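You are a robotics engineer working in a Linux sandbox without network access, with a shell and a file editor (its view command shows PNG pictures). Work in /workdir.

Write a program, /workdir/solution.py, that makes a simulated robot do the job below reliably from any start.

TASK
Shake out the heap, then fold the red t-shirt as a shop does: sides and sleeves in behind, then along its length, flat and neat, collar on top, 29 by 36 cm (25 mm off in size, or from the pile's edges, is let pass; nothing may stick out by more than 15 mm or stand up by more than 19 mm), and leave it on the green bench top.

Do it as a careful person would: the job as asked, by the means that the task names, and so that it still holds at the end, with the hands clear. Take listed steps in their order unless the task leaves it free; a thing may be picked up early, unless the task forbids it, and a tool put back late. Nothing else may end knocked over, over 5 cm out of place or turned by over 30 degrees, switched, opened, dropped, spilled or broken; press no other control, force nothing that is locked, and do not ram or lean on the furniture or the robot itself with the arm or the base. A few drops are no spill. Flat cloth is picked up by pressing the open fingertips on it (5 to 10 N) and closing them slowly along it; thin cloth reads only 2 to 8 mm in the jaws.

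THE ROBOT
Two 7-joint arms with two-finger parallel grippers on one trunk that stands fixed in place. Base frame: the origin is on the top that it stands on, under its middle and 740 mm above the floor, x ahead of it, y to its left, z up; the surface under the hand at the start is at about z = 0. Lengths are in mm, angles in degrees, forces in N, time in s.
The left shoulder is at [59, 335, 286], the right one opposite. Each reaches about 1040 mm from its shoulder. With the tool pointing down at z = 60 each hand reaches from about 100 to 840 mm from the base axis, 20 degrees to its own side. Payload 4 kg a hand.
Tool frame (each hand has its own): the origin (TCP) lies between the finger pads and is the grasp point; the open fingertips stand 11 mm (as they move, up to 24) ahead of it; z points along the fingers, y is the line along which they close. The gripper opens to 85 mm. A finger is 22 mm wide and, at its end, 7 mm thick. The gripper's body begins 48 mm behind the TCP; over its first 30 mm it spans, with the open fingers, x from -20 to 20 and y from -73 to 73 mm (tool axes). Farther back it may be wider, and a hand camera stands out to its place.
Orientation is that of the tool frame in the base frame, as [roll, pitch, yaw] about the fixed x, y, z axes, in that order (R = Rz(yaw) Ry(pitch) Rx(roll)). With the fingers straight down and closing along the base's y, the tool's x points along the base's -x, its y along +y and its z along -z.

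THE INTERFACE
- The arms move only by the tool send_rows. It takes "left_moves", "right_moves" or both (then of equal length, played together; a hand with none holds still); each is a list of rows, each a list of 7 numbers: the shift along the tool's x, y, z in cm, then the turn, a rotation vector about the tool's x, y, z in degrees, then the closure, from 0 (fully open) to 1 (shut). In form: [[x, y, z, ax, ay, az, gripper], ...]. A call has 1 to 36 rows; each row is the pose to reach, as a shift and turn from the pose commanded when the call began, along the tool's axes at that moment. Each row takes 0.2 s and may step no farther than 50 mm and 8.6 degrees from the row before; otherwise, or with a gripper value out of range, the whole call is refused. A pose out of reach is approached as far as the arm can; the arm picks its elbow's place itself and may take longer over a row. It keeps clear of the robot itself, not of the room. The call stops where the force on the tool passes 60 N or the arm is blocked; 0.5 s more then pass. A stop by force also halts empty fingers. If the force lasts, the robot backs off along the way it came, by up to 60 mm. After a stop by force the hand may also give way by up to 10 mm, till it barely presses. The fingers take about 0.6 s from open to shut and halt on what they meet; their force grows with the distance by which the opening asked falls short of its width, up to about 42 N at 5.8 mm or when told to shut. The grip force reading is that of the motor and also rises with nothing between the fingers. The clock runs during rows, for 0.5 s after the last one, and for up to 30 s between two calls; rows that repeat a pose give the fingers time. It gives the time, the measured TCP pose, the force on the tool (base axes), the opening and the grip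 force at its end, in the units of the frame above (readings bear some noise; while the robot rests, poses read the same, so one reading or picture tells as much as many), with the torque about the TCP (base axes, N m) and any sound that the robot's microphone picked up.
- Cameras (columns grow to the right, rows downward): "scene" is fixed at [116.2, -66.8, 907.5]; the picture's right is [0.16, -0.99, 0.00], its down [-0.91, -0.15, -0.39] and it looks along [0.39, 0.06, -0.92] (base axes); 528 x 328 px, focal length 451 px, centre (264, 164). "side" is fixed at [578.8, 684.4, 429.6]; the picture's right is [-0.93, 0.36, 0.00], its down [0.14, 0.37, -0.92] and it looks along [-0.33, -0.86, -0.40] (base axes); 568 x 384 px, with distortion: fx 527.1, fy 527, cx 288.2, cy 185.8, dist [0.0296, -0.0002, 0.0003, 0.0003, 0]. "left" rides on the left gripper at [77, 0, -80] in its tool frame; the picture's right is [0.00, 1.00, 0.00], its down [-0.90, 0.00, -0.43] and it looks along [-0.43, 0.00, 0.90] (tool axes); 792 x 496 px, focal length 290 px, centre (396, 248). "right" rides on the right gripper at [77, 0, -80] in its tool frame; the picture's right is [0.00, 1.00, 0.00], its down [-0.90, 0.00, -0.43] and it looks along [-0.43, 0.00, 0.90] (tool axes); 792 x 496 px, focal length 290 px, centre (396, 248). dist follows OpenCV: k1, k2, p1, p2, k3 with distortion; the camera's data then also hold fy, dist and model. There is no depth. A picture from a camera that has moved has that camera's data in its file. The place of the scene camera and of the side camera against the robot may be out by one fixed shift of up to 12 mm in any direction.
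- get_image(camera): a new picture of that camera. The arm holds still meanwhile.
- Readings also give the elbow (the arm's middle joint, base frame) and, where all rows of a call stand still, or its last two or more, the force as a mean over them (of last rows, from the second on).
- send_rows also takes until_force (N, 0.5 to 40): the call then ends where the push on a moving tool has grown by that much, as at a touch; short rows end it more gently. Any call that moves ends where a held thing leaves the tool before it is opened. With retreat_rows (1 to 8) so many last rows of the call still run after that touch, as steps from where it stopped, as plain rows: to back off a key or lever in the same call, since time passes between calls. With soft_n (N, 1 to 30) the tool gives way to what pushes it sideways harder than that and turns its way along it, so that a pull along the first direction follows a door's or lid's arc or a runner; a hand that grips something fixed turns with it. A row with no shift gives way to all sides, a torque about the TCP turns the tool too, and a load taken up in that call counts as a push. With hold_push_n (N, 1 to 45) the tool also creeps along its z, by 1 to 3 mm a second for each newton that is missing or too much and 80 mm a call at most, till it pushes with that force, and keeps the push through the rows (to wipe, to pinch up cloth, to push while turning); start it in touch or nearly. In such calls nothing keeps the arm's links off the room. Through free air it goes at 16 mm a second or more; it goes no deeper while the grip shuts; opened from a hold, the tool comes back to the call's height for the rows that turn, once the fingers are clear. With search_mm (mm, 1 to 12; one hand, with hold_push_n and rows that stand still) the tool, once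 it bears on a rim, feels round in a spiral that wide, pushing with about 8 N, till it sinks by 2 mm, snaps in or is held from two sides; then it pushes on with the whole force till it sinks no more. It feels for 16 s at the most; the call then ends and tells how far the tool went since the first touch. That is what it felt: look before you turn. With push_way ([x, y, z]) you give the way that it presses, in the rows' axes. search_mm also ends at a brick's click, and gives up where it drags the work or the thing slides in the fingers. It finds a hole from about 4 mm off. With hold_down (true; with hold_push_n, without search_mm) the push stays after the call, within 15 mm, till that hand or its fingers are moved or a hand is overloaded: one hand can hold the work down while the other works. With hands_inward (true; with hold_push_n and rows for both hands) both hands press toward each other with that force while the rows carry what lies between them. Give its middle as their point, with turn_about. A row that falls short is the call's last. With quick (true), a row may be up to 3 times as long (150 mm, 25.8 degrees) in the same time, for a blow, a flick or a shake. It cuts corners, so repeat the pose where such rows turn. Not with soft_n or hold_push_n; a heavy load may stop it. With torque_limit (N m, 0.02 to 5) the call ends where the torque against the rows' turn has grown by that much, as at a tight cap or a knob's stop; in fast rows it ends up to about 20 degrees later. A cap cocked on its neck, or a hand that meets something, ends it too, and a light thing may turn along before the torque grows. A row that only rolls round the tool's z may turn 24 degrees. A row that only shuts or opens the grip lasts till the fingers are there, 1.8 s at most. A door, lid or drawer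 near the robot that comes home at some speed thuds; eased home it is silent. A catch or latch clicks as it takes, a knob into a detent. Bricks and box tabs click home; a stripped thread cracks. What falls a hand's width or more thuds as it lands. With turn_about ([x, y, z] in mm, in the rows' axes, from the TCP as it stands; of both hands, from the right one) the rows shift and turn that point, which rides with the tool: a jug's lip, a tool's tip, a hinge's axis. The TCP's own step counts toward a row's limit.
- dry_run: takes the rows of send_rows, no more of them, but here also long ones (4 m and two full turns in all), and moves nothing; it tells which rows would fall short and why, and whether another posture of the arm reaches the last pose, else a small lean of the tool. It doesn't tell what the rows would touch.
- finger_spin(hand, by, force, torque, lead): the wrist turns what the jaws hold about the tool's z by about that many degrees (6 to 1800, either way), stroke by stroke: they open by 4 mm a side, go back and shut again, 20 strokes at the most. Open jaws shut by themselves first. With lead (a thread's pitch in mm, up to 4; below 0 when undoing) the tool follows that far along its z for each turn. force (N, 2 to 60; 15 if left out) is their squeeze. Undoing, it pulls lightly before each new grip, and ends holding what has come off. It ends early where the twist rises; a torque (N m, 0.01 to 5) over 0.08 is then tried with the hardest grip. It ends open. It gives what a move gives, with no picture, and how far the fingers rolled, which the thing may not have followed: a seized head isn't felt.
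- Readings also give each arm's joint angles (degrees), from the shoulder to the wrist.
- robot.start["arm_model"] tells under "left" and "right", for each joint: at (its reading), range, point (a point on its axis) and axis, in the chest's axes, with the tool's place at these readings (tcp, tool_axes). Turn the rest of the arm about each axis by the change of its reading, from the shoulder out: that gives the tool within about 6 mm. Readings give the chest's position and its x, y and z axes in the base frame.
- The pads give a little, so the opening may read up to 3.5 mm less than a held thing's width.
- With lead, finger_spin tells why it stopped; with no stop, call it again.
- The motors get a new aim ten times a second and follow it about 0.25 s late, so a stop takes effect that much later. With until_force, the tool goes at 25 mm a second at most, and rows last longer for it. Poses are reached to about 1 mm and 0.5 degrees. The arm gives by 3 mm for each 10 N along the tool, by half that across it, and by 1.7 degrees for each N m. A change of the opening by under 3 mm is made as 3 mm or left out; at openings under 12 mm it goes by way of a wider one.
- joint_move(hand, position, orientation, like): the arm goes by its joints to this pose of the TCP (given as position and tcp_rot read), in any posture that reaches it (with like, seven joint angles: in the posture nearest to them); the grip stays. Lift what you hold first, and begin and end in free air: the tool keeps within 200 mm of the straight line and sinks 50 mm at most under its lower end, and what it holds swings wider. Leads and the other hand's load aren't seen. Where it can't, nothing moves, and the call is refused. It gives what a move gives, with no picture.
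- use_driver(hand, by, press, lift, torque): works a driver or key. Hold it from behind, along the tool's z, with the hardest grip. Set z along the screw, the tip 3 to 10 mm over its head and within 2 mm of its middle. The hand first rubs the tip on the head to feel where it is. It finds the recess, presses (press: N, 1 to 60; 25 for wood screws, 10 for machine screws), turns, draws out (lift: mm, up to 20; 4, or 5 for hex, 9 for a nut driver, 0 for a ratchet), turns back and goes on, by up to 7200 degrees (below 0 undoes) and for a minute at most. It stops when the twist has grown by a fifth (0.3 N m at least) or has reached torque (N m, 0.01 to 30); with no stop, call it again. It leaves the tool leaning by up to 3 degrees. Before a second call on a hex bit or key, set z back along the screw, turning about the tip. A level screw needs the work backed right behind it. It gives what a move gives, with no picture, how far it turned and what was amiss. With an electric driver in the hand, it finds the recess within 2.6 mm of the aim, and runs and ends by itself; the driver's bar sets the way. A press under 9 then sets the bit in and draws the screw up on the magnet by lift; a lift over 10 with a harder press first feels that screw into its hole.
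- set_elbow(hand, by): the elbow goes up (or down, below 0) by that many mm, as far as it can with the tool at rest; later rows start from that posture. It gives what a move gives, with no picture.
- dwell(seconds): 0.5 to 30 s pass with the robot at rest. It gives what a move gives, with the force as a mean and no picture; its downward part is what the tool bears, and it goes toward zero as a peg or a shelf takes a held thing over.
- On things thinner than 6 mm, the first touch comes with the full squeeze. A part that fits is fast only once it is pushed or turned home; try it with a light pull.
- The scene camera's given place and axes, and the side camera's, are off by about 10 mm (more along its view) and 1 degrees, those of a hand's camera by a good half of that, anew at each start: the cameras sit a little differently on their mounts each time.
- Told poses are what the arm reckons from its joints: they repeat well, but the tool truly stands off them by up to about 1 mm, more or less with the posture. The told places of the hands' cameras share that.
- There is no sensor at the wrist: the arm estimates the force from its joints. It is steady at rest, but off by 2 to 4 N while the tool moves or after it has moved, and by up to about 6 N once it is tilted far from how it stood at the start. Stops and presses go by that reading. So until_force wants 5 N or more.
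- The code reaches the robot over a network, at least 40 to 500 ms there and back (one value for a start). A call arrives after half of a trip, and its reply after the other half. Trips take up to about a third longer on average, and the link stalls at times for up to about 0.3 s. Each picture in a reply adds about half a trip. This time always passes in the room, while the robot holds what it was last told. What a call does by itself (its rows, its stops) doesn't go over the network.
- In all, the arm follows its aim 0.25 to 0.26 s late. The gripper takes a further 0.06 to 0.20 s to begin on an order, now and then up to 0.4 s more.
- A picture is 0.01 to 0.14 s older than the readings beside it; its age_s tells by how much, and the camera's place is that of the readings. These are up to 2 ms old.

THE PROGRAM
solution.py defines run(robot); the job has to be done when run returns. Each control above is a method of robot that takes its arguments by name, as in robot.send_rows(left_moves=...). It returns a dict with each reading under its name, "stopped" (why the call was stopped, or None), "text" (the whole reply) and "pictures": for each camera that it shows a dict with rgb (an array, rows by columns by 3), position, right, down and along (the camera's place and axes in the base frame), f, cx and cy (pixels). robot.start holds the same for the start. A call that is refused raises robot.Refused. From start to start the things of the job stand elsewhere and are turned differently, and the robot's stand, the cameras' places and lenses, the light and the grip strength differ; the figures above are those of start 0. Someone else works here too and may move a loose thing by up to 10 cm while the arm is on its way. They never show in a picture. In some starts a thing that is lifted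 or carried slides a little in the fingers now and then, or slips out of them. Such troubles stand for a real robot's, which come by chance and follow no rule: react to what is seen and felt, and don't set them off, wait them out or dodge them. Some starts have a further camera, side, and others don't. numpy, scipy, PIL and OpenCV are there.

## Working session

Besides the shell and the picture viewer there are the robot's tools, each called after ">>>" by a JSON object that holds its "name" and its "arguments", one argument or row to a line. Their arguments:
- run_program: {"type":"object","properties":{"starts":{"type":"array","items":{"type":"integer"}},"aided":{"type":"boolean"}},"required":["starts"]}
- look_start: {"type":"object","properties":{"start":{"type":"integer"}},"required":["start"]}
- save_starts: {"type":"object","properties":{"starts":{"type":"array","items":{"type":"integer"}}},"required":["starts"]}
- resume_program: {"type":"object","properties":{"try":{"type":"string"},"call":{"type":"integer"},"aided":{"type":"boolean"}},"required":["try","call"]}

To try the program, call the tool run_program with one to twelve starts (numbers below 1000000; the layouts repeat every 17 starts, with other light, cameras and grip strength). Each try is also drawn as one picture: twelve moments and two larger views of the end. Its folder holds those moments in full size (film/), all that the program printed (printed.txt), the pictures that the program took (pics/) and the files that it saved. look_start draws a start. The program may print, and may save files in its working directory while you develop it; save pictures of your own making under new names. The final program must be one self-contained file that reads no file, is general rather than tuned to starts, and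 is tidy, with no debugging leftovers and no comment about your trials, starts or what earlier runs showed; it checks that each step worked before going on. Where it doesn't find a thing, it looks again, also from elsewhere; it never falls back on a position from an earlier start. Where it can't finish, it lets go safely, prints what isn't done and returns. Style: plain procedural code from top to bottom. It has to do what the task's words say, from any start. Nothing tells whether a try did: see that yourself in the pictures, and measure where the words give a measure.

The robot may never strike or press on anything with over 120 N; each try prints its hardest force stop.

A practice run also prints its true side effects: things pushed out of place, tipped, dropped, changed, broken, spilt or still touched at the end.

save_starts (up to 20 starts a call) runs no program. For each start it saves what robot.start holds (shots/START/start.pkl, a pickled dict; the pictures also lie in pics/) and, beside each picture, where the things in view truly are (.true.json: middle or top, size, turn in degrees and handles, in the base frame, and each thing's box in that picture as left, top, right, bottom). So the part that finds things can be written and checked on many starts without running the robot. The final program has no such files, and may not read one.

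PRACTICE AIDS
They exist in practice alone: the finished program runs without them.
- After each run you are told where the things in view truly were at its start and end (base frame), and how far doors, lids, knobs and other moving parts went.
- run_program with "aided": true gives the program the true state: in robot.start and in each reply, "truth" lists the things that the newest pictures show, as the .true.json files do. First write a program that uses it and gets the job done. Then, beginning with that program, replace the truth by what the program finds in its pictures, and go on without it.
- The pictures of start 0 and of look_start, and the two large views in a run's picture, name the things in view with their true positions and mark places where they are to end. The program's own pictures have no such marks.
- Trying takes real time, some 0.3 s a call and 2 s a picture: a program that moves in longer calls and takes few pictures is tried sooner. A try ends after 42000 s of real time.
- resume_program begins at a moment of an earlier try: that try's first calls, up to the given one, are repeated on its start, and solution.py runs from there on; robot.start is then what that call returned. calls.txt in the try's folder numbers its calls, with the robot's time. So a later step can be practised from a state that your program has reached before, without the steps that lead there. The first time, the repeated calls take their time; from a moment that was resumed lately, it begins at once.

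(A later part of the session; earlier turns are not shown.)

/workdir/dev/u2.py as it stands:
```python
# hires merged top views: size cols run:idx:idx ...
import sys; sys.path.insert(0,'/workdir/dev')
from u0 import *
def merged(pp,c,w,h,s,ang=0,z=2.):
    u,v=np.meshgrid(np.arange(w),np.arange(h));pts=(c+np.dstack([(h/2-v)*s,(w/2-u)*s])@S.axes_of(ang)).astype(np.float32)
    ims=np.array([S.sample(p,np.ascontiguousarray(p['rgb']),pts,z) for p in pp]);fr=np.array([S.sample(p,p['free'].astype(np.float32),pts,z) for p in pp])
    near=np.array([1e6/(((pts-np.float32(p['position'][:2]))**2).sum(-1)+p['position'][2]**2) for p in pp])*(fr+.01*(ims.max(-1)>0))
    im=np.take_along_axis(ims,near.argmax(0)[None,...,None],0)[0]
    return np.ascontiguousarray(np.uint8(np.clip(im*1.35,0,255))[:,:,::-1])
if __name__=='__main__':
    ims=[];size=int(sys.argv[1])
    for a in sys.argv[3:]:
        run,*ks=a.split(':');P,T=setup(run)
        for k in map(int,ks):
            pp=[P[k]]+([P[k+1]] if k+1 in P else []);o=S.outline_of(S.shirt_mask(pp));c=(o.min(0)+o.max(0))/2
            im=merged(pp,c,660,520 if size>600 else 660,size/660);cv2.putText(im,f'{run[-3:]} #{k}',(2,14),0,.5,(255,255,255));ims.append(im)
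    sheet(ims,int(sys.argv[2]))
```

>>> {"name": "run_program", "arguments": {
  "starts": [341,345,346,347,350,351]
}}

```text
start 341: the program ran to its end; ended at 314 s after 113 calls; force stops 0; side effects: none; picture: runs/023_start341/film.png
truly, at the start (base frame, mm): green bench top top [105.0, 37.0, 0.0], turned 45.0 degrees; red t-shirt middle [516.0, 244.0, 44.0], its own corners (two of the hem, then the upper outer ends) [[596.0, 193.0, 5.0], [496.0, 236.0, 2.0], [658.0, 297.0, 12.0], [533.0, 155.0, 1.0]], the middle of its top edge [448.0, 338.0, 4.0], 12% lying open; red tape gun middle [584.0, 645.0, 29.0], turned -35.0 degrees; twine spool middle [822.0, 415.0, 39.0], turned 45.0 degrees
truly, at the end (base frame, mm): green bench top top [105.0, 37.0, 0.0], turned 45.0 degrees; red t-shirt middle [335.0, 197.0, 8.0], its own corners (two of the hem, then the upper outer ends) [[486.0, 550.0, 5.0], [215.0, 516.0, 11.0], [174.0, -49.0, 31.0], [522.0, 93.0, 1.0]], the middle of its top edge [319.0, -72.0, 27.0], 73% lying open
truly, parts that move: brown carton back wall turns from 90 (shut) to 0 (open) degrees: 178 at the start, 178 to 178 on the way, 178 at the end; brown carton back bottom flap turns from 90 (shut) to 0 (open) degrees: 0 at the start, 0 to 0 on the way, 0 at the end; brown carton back top flap turns from 90 (shut) to 0 (open) degrees: 0 at the start, 0 to 0 on the way, 0 at the end; brown carton right bottom flap turns from 90 (shut) to 0 (open) degrees: -0 at the start, -0 to -0 on the way, -0 at the end; brown carton right top flap turns from 90 (shut) to 0 (open) degrees: -0 at the start, -0 to -0 on the way, -0 at the end
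  20 s  Shaking the shirt out.
 156 s  Shaking the shirt out.
 229 s  Turning the shirt over by one side.
 266 s  Turning the shirt over by one side.
 303 s  Turning the shirt over by one side.
 303 s  Trouble: the time is up; letting go and looking again.
Not done: the shirt is not folded.

start 345: the program ran to its end; ended at 321 s after 122 calls; force stops 0; side effects: none; picture: runs/023_start345/film.png
truly, at the start (base frame, mm): green bench top top [348.0, -149.0, 0.0], turned 90.0 degrees; red t-shirt middle [406.0, 313.0, 44.0], its own corners (two of the hem, then the upper outer ends) [[500.0, 307.0, 5.0], [392.0, 296.0, 2.0], [505.0, 428.0, 12.0], [464.0, 243.0, 1.0]], the middle of its top edge [301.0, 363.0, 4.0], 12% lying open
truly, at the end (base frame, mm): green bench top top [348.0, -149.0, 0.0], turned 90.0 degrees; red t-shirt middle [366.0, -188.0, 8.0], its own corners (two of the hem, then the upper outer ends) [[254.0, 194.0, 5.0], [552.0, 36.0, 2.0], [448.0, -461.0, 1.0], [574.0, -187.0, 5.0]], the middle of its top edge [325.0, -470.0, 30.0], 53% lying open
  19 s  Shaking the shirt out.
 150 s  Turning the shirt over by one side.
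 182 s  Turning the shirt over by one side.
 215 s  Shaking the shirt out.
Not done: the shirt is not folded.

start 346: the program ran to its end; ended at 272 s after 102 calls; force stops 0; side effects: none; picture: runs/023_start346/film.png
truly, at the start (base frame, mm): green bench top top [298.0, -249.0, 0.0], turned 90.0 degrees; red t-shirt middle [499.0, 242.0, 44.0], its own corners (two of the hem, then the upper outer ends) [[594.0, 252.0, 5.0], [489.0, 223.0, 2.0], [579.0, 372.0, 12.0], [568.0, 183.0, 1.0]], the middle of its top edge [388.0, 274.0, 4.0], 12% lying open; twine spool middle [538.0, 525.0, 39.0], turned 90.0 degrees
truly, at the end (base frame, mm): green bench top top [298.0, -249.0, 0.0], turned 90.0 degrees; red t-shirt middle [362.0, -296.0, 11.0], its own corners (two of the hem, then the upper outer ends) [[435.0, -433.0, 11.0], [334.0, -454.0, 7.0], [432.0, -345.0, 26.0], [342.0, -280.0, 13.0]], the middle of its top edge [413.0, -465.0, 3.0], 29% lying open
truly, parts that move: brown carton right top flap turns from 90 (shut) to 0 (open) degrees: -0 at the start, -0 to -0 on the way, -0 at the end; brown carton back top flap turns from 90 (shut) to 0 (open) degrees: 0 at the start, 0 to 0 on the way, 0 at the end
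  18 s  Shaking the shirt out.
 111 s  Turning the shirt over by one side.
 155 s  Turning the shirt over by one side.
 189 s  Folding the other side in.
 210 s  The fold measures 690 by 288 mm; it juts out by 4 mm.
 210 s  Folding the shirt along its length.
 272 s  The fold measures 351 by 296 mm; it juts out by 4 mm.
The shirt is shaken out and folded.

start 347: the program ran to its end; ended at 355 s after 129 calls; force stops 0; side effects: none; picture: runs/023_start347/film.png
truly, at the start (base frame, mm): green bench top top [105.0, -104.0, 0.0], turned 45.0 degrees; red t-shirt middle [523.0, 90.0, 44.0], its own corners (two of the hem, then the upper outer ends) [[607.0, 46.0, 4.0], [504.0, 80.0, 2.0], [660.0, 155.0, 12.0], [548.0, 2.0, 1.0]], the middle of its top edge [447.0, 177.0, 4.0], 12% lying open
truly, at the end (base frame, mm): green bench top top [105.0, -104.0, 0.0], turned 45.0 degrees; red t-shirt middle [230.0, -84.0, 11.0], its own corners (two of the hem, then the upper outer ends) [[204.0, -220.0, 10.0], [115.0, -173.0, 6.0], [245.0, -165.0, 14.0], [204.0, -81.0, 9.0]], the middle of its top edge [159.0, -207.0, 8.0], 28% lying open
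truly, parts that move: brown carton right bottom flap turns from 90 (shut) to 0 (open) degrees: -0 at the start, -0 to -0 on the way, -0 at the end; brown carton right wall turns from 90 (shut) to 0 (open) degrees: 2 at the start, 2 to 2 on the way, 2 at the end; brown carton back bottom flap turns from 90 (shut) to 0 (open) degrees: 0 at the start, 0 to 0 on the way, 0 at the end; brown carton back wall turns from 90 (shut) to 0 (open) degrees: 178 at the start, 178 to 178 on the way, 178 at the end; brown carton right top flap turns from 90 (shut) to 0 (open) degrees: -0 at the start, -0 to -0 on the way, -0 at the end; brown carton back top flap turns from 90 (shut) to 0 (open) degrees: 0 at the start, 0 to 0 on the way, 0 at the end
  19 s  Shaking the shirt out.
 147 s  Turning the shirt over by one side.
 198 s  Turning the shirt over by one side.
 232 s  Turning the shirt over by one side.
 268 s  Folding the other side in.
 288 s  The fold measures 683 by 287 mm; it juts out by 4 mm.
 288 s  Folding the shirt along its length.
 355 s  The fold measures 340 by 294 mm; it juts out by 2 mm.
The shirt is shaken out and folded.

start 350: the program ran to its end; ended at 393 s after 146 calls; force stops 0; side effects: none; picture: runs/023_start350/film.png
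truly, at the start (base frame, mm): green bench top top [298.0, -249.0, 0.0], turned 90.0 degrees; red t-shirt middle [454.0, 181.0, 44.0], its own corners (two of the hem, then the upper outer ends) [[545.0, 157.0, 4.0], [437.0, 167.0, 2.0], [574.0, 274.0, 12.0], [498.0, 101.0, 1.0]], the middle of its top edge [361.0, 249.0, 4.0], 12% lying open
truly, at the end (base frame, mm): green bench top top [298.0, -249.0, 0.0], turned 90.0 degrees; red t-shirt middle [367.0, -301.0, 11.0], its own corners (two of the hem, then the upper outer ends) [[480.0, -429.0, 10.0], [309.0, -452.0, 6.0], [426.0, -369.0, 12.0], [376.0, -255.0, 20.0]], the middle of its top edge [429.0, -465.0, 2.0], 29% lying open
truly, parts that move: brown carton back top flap turns from 90 (shut) to 0 (open) degrees: 0 at the start, 0 to 0 on the way, 0 at the end
  19 s  Shaking the shirt out.
 150 s  Turning the shirt over by one side.
 190 s  Turning the shirt over by one side.
 232 s  Turning the shirt over by one side.
 264 s  Turning the shirt over by one side.
 302 s  Folding the other side in.
 323 s  The fold measures 687 by 290 mm; it juts out by 7 mm.
 323 s  Folding the shirt along its length.
 392 s  The fold measures 350 by 302 mm; it juts out by 3 mm.
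The shirt is shaken out and folded.

start 351: the program ran to its end; ended at 338 s after 107 calls; force stops 0; side effects: none; picture: runs/023_start351/film.png
truly, at the start (base frame, mm): green bench top top [348.0, -199.0, 0.0], turned 90.0 degrees; red t-shirt middle [526.0, 229.0, 44.0], its own corners (two of the hem, then the upper outer ends) [[620.0, 236.0, 4.0], [515.0, 209.0, 2.0], [608.0, 356.0, 12.0], [594.0, 167.0, 1.0]], the middle of its top edge [415.0, 262.0, 4.0], 12% lying open
truly, at the end (base frame, mm): green bench top top [348.0, -199.0, 0.0], turned 90.0 degrees; red t-shirt middle [359.0, -326.0, 11.0], its own corners (two of the hem, then the upper outer ends) [[429.0, -457.0, 11.0], [304.0, -470.0, 6.0], [407.0, -393.0, 14.0], [314.0, -376.0, 5.0]], the middle of its top edge [395.0, -493.0, 2.0], 29% lying open
truly, parts that move: brown carton right top flap turns from 90 (shut) to 0 (open) degrees: -0 at the start, -0 to -0 on the way, -0 at the end
  21 s  Shaking the shirt out.
 164 s  Turning the shirt over by one side.
 210 s  Turning the shirt over by one side.
 247 s  Folding the other side in.
 276 s  The fold measures 699 by 296 mm; it juts out by 2 mm.
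 276 s  Folding the shirt along its length.
 337 s  The fold measures 359 by 302 mm; it juts out by 2 mm.
The shirt is shaken out and folded.
```

```bash
cd /workdir; cp dev/solution_final.py solution.py; grep -n "^LONGEST" solution.py; for d in runs/023_*; do echo $d; tail -n 1 $d/calls.txt | cut -c1-120; cat $d/printed.txt | cut -c1-160; ls $d/pics | grep png | tail -n 3; done
```

```text
885:LONGEST = 36000.0
runs/023_start341
113 314.1 s get_image
  20 s  Shaking the shirt out.
 156 s  Shaking the shirt out.
 229 s  Turning the shirt over by one side.
 266 s  Turning the shirt over by one side.
 303 s  Turning the shirt over by one side.
 303 s  Trouble: the time is up; letting go and looking again.
Not done: the shirt is not folded.
130_right.png
135_left.png
136_right.png
runs/023_start345
122 321.2 s get_image
  19 s  Shaking the shirt out.
 150 s  Turning the shirt over by one side.
 182 s  Turning the shirt over by one side.
 215 s  Shaking the shirt out.
Not done: the shirt is not folded.
129_left.png
147_left.png
148_right.png
runs/023_start346
102 272.4 s get_image
  18 s  Shaking the shirt out.
 111 s  Turning the shirt over by one side.
 155 s  Turning the shirt over by one side.
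 189 s  Folding the other side in.
 210 s  The fold measures 690 by 288 mm; it juts out by 4 mm.
 210 s  Folding the shirt along its length.
 272 s  The fold measures 351 by 296 mm; it juts out by 4 mm.
The shirt is shaken out and folded.
100_left.png
126_left.png
127_right.png
runs/023_start347
129 355.3 s get_image
  19 s  Shaking the shirt out.
 147 s  Turning the shirt over by one side.
 198 s  Turning the shirt over by one side.
 232 s  Turning the shirt over by one side.
 268 s  Folding the other side in.
 288 s  The fold measures 683 by 287 mm; it juts out by 4 mm.
 288 s  Folding the shirt along its length.
 355 s  The fold measures 340 by 294 mm; it juts out by 2 mm.
The shirt is shaken out and folded.
129_left.png
154_left.png
155_right.png
runs/023_start350
146 392.5 s get_image
  19 s  Shaking the shirt out.
 150 s  Turning the shirt over by one side.
 190 s  Turning the shirt over by one side.
 232 s  Turning the shirt over by one side.
 264 s  Turning the shirt over by one side.
 302 s  Folding the other side in.
 323 s  The fold measures 687 by 290 mm; it juts out by 7 mm.
 323 s  Folding the shirt along its length.
 392 s  The fold measures 350 by 302 mm; it juts out by 3 mm.
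The shirt is shaken out and folded.
148_left.png
174_left.png
175_right.png
runs/023_start351
107 337.9 s get_image
  21 s  Shaking the shirt out.
 164 s  Turning the shirt over by one side.
 210 s  Turning the shirt over by one side.
 247 s  Folding the other side in.
 276 s  The fold measures 699 by 296 mm; it juts out by 2 mm.
 276 s  Folding the shirt along its length.
 337 s  The fold measures 359 by 302 mm; it juts out by 2 mm.
The shirt is shaken out and folded.
114_left.png
133_left.png
134_right.png
```

```bash
cd /workdir; cmp solution.py dev/solution_final.py && echo same; OMP_NUM_THREADS=1 timeout 100 python3 dev/u2.py 520 2 023_start346:126 023_start347:154 023_start350:174 023_start351:133; ls -la v/a.png; grep -n "#DEV\|open(\|import " solution.py
```

```text
same
-rw-r--r-- 1 agent agent 1789752 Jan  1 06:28 v/a.png
2:import contextlib
3:import itertools
4:import time
6:import cv2
7:import numpy as np
8:from scipy.optimize import least_squares
9:from scipy.spatial import cKDTree
10:from scipy.spatial.transform import Rotation as Rot
```

View /workdir/v/a.png

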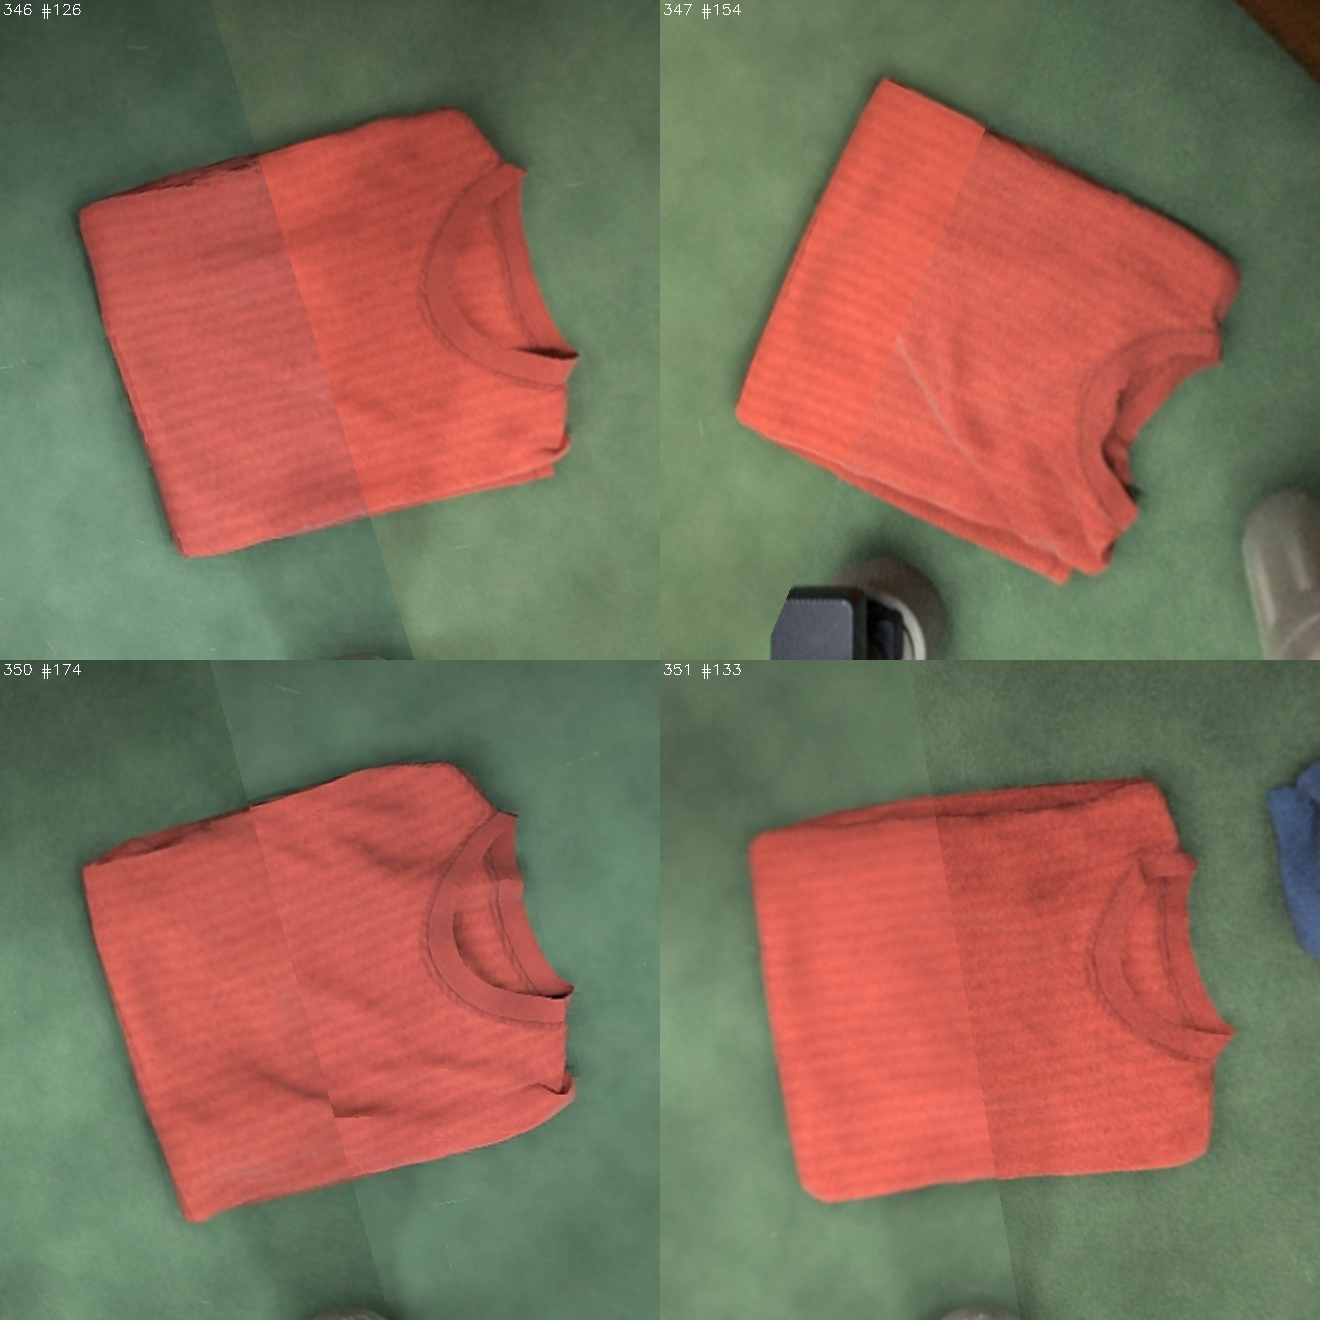

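View /workdir/runs/023_start346/film.png

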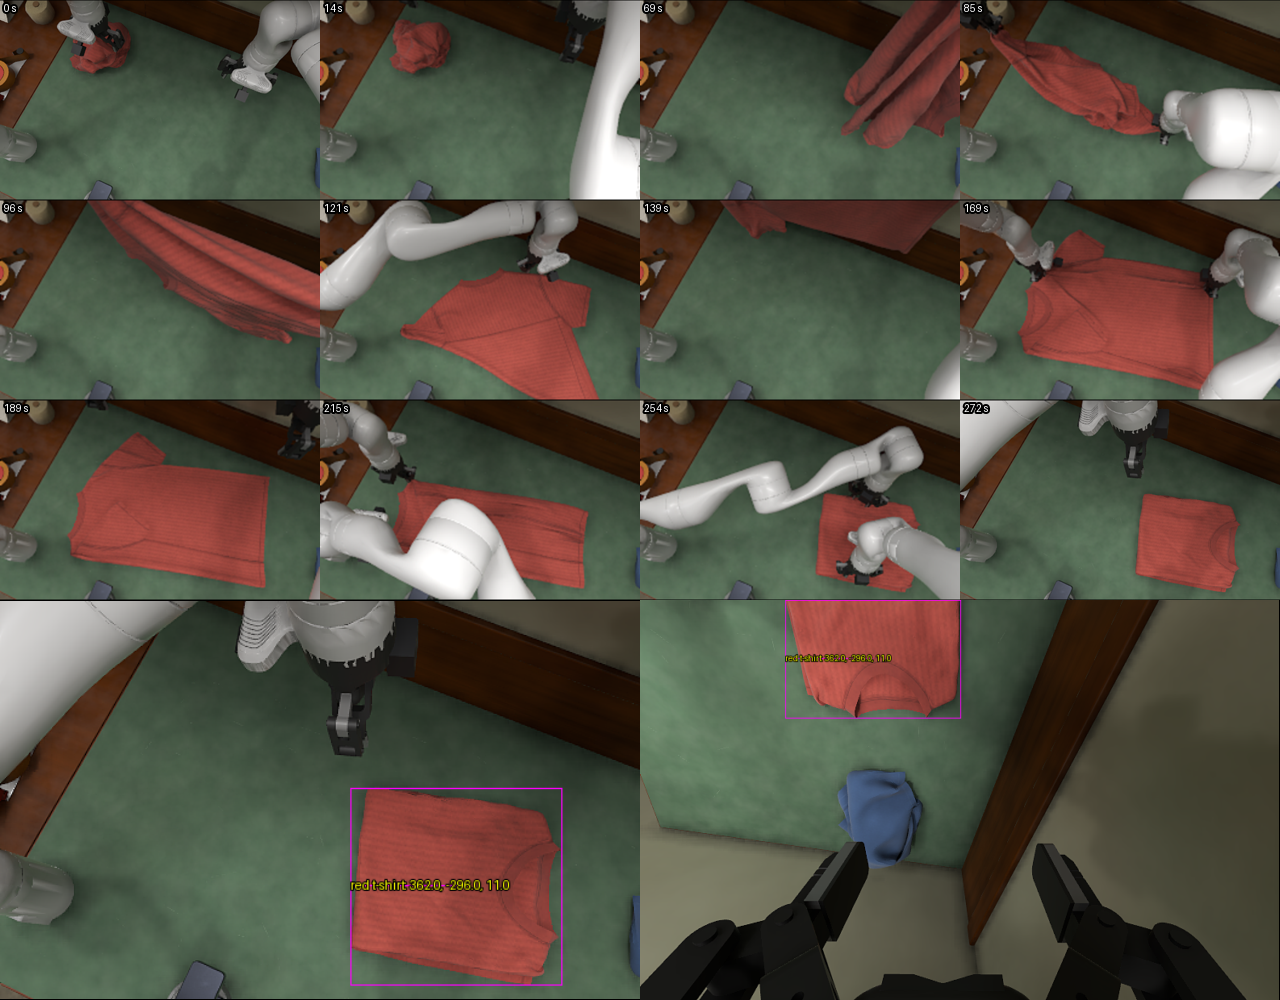

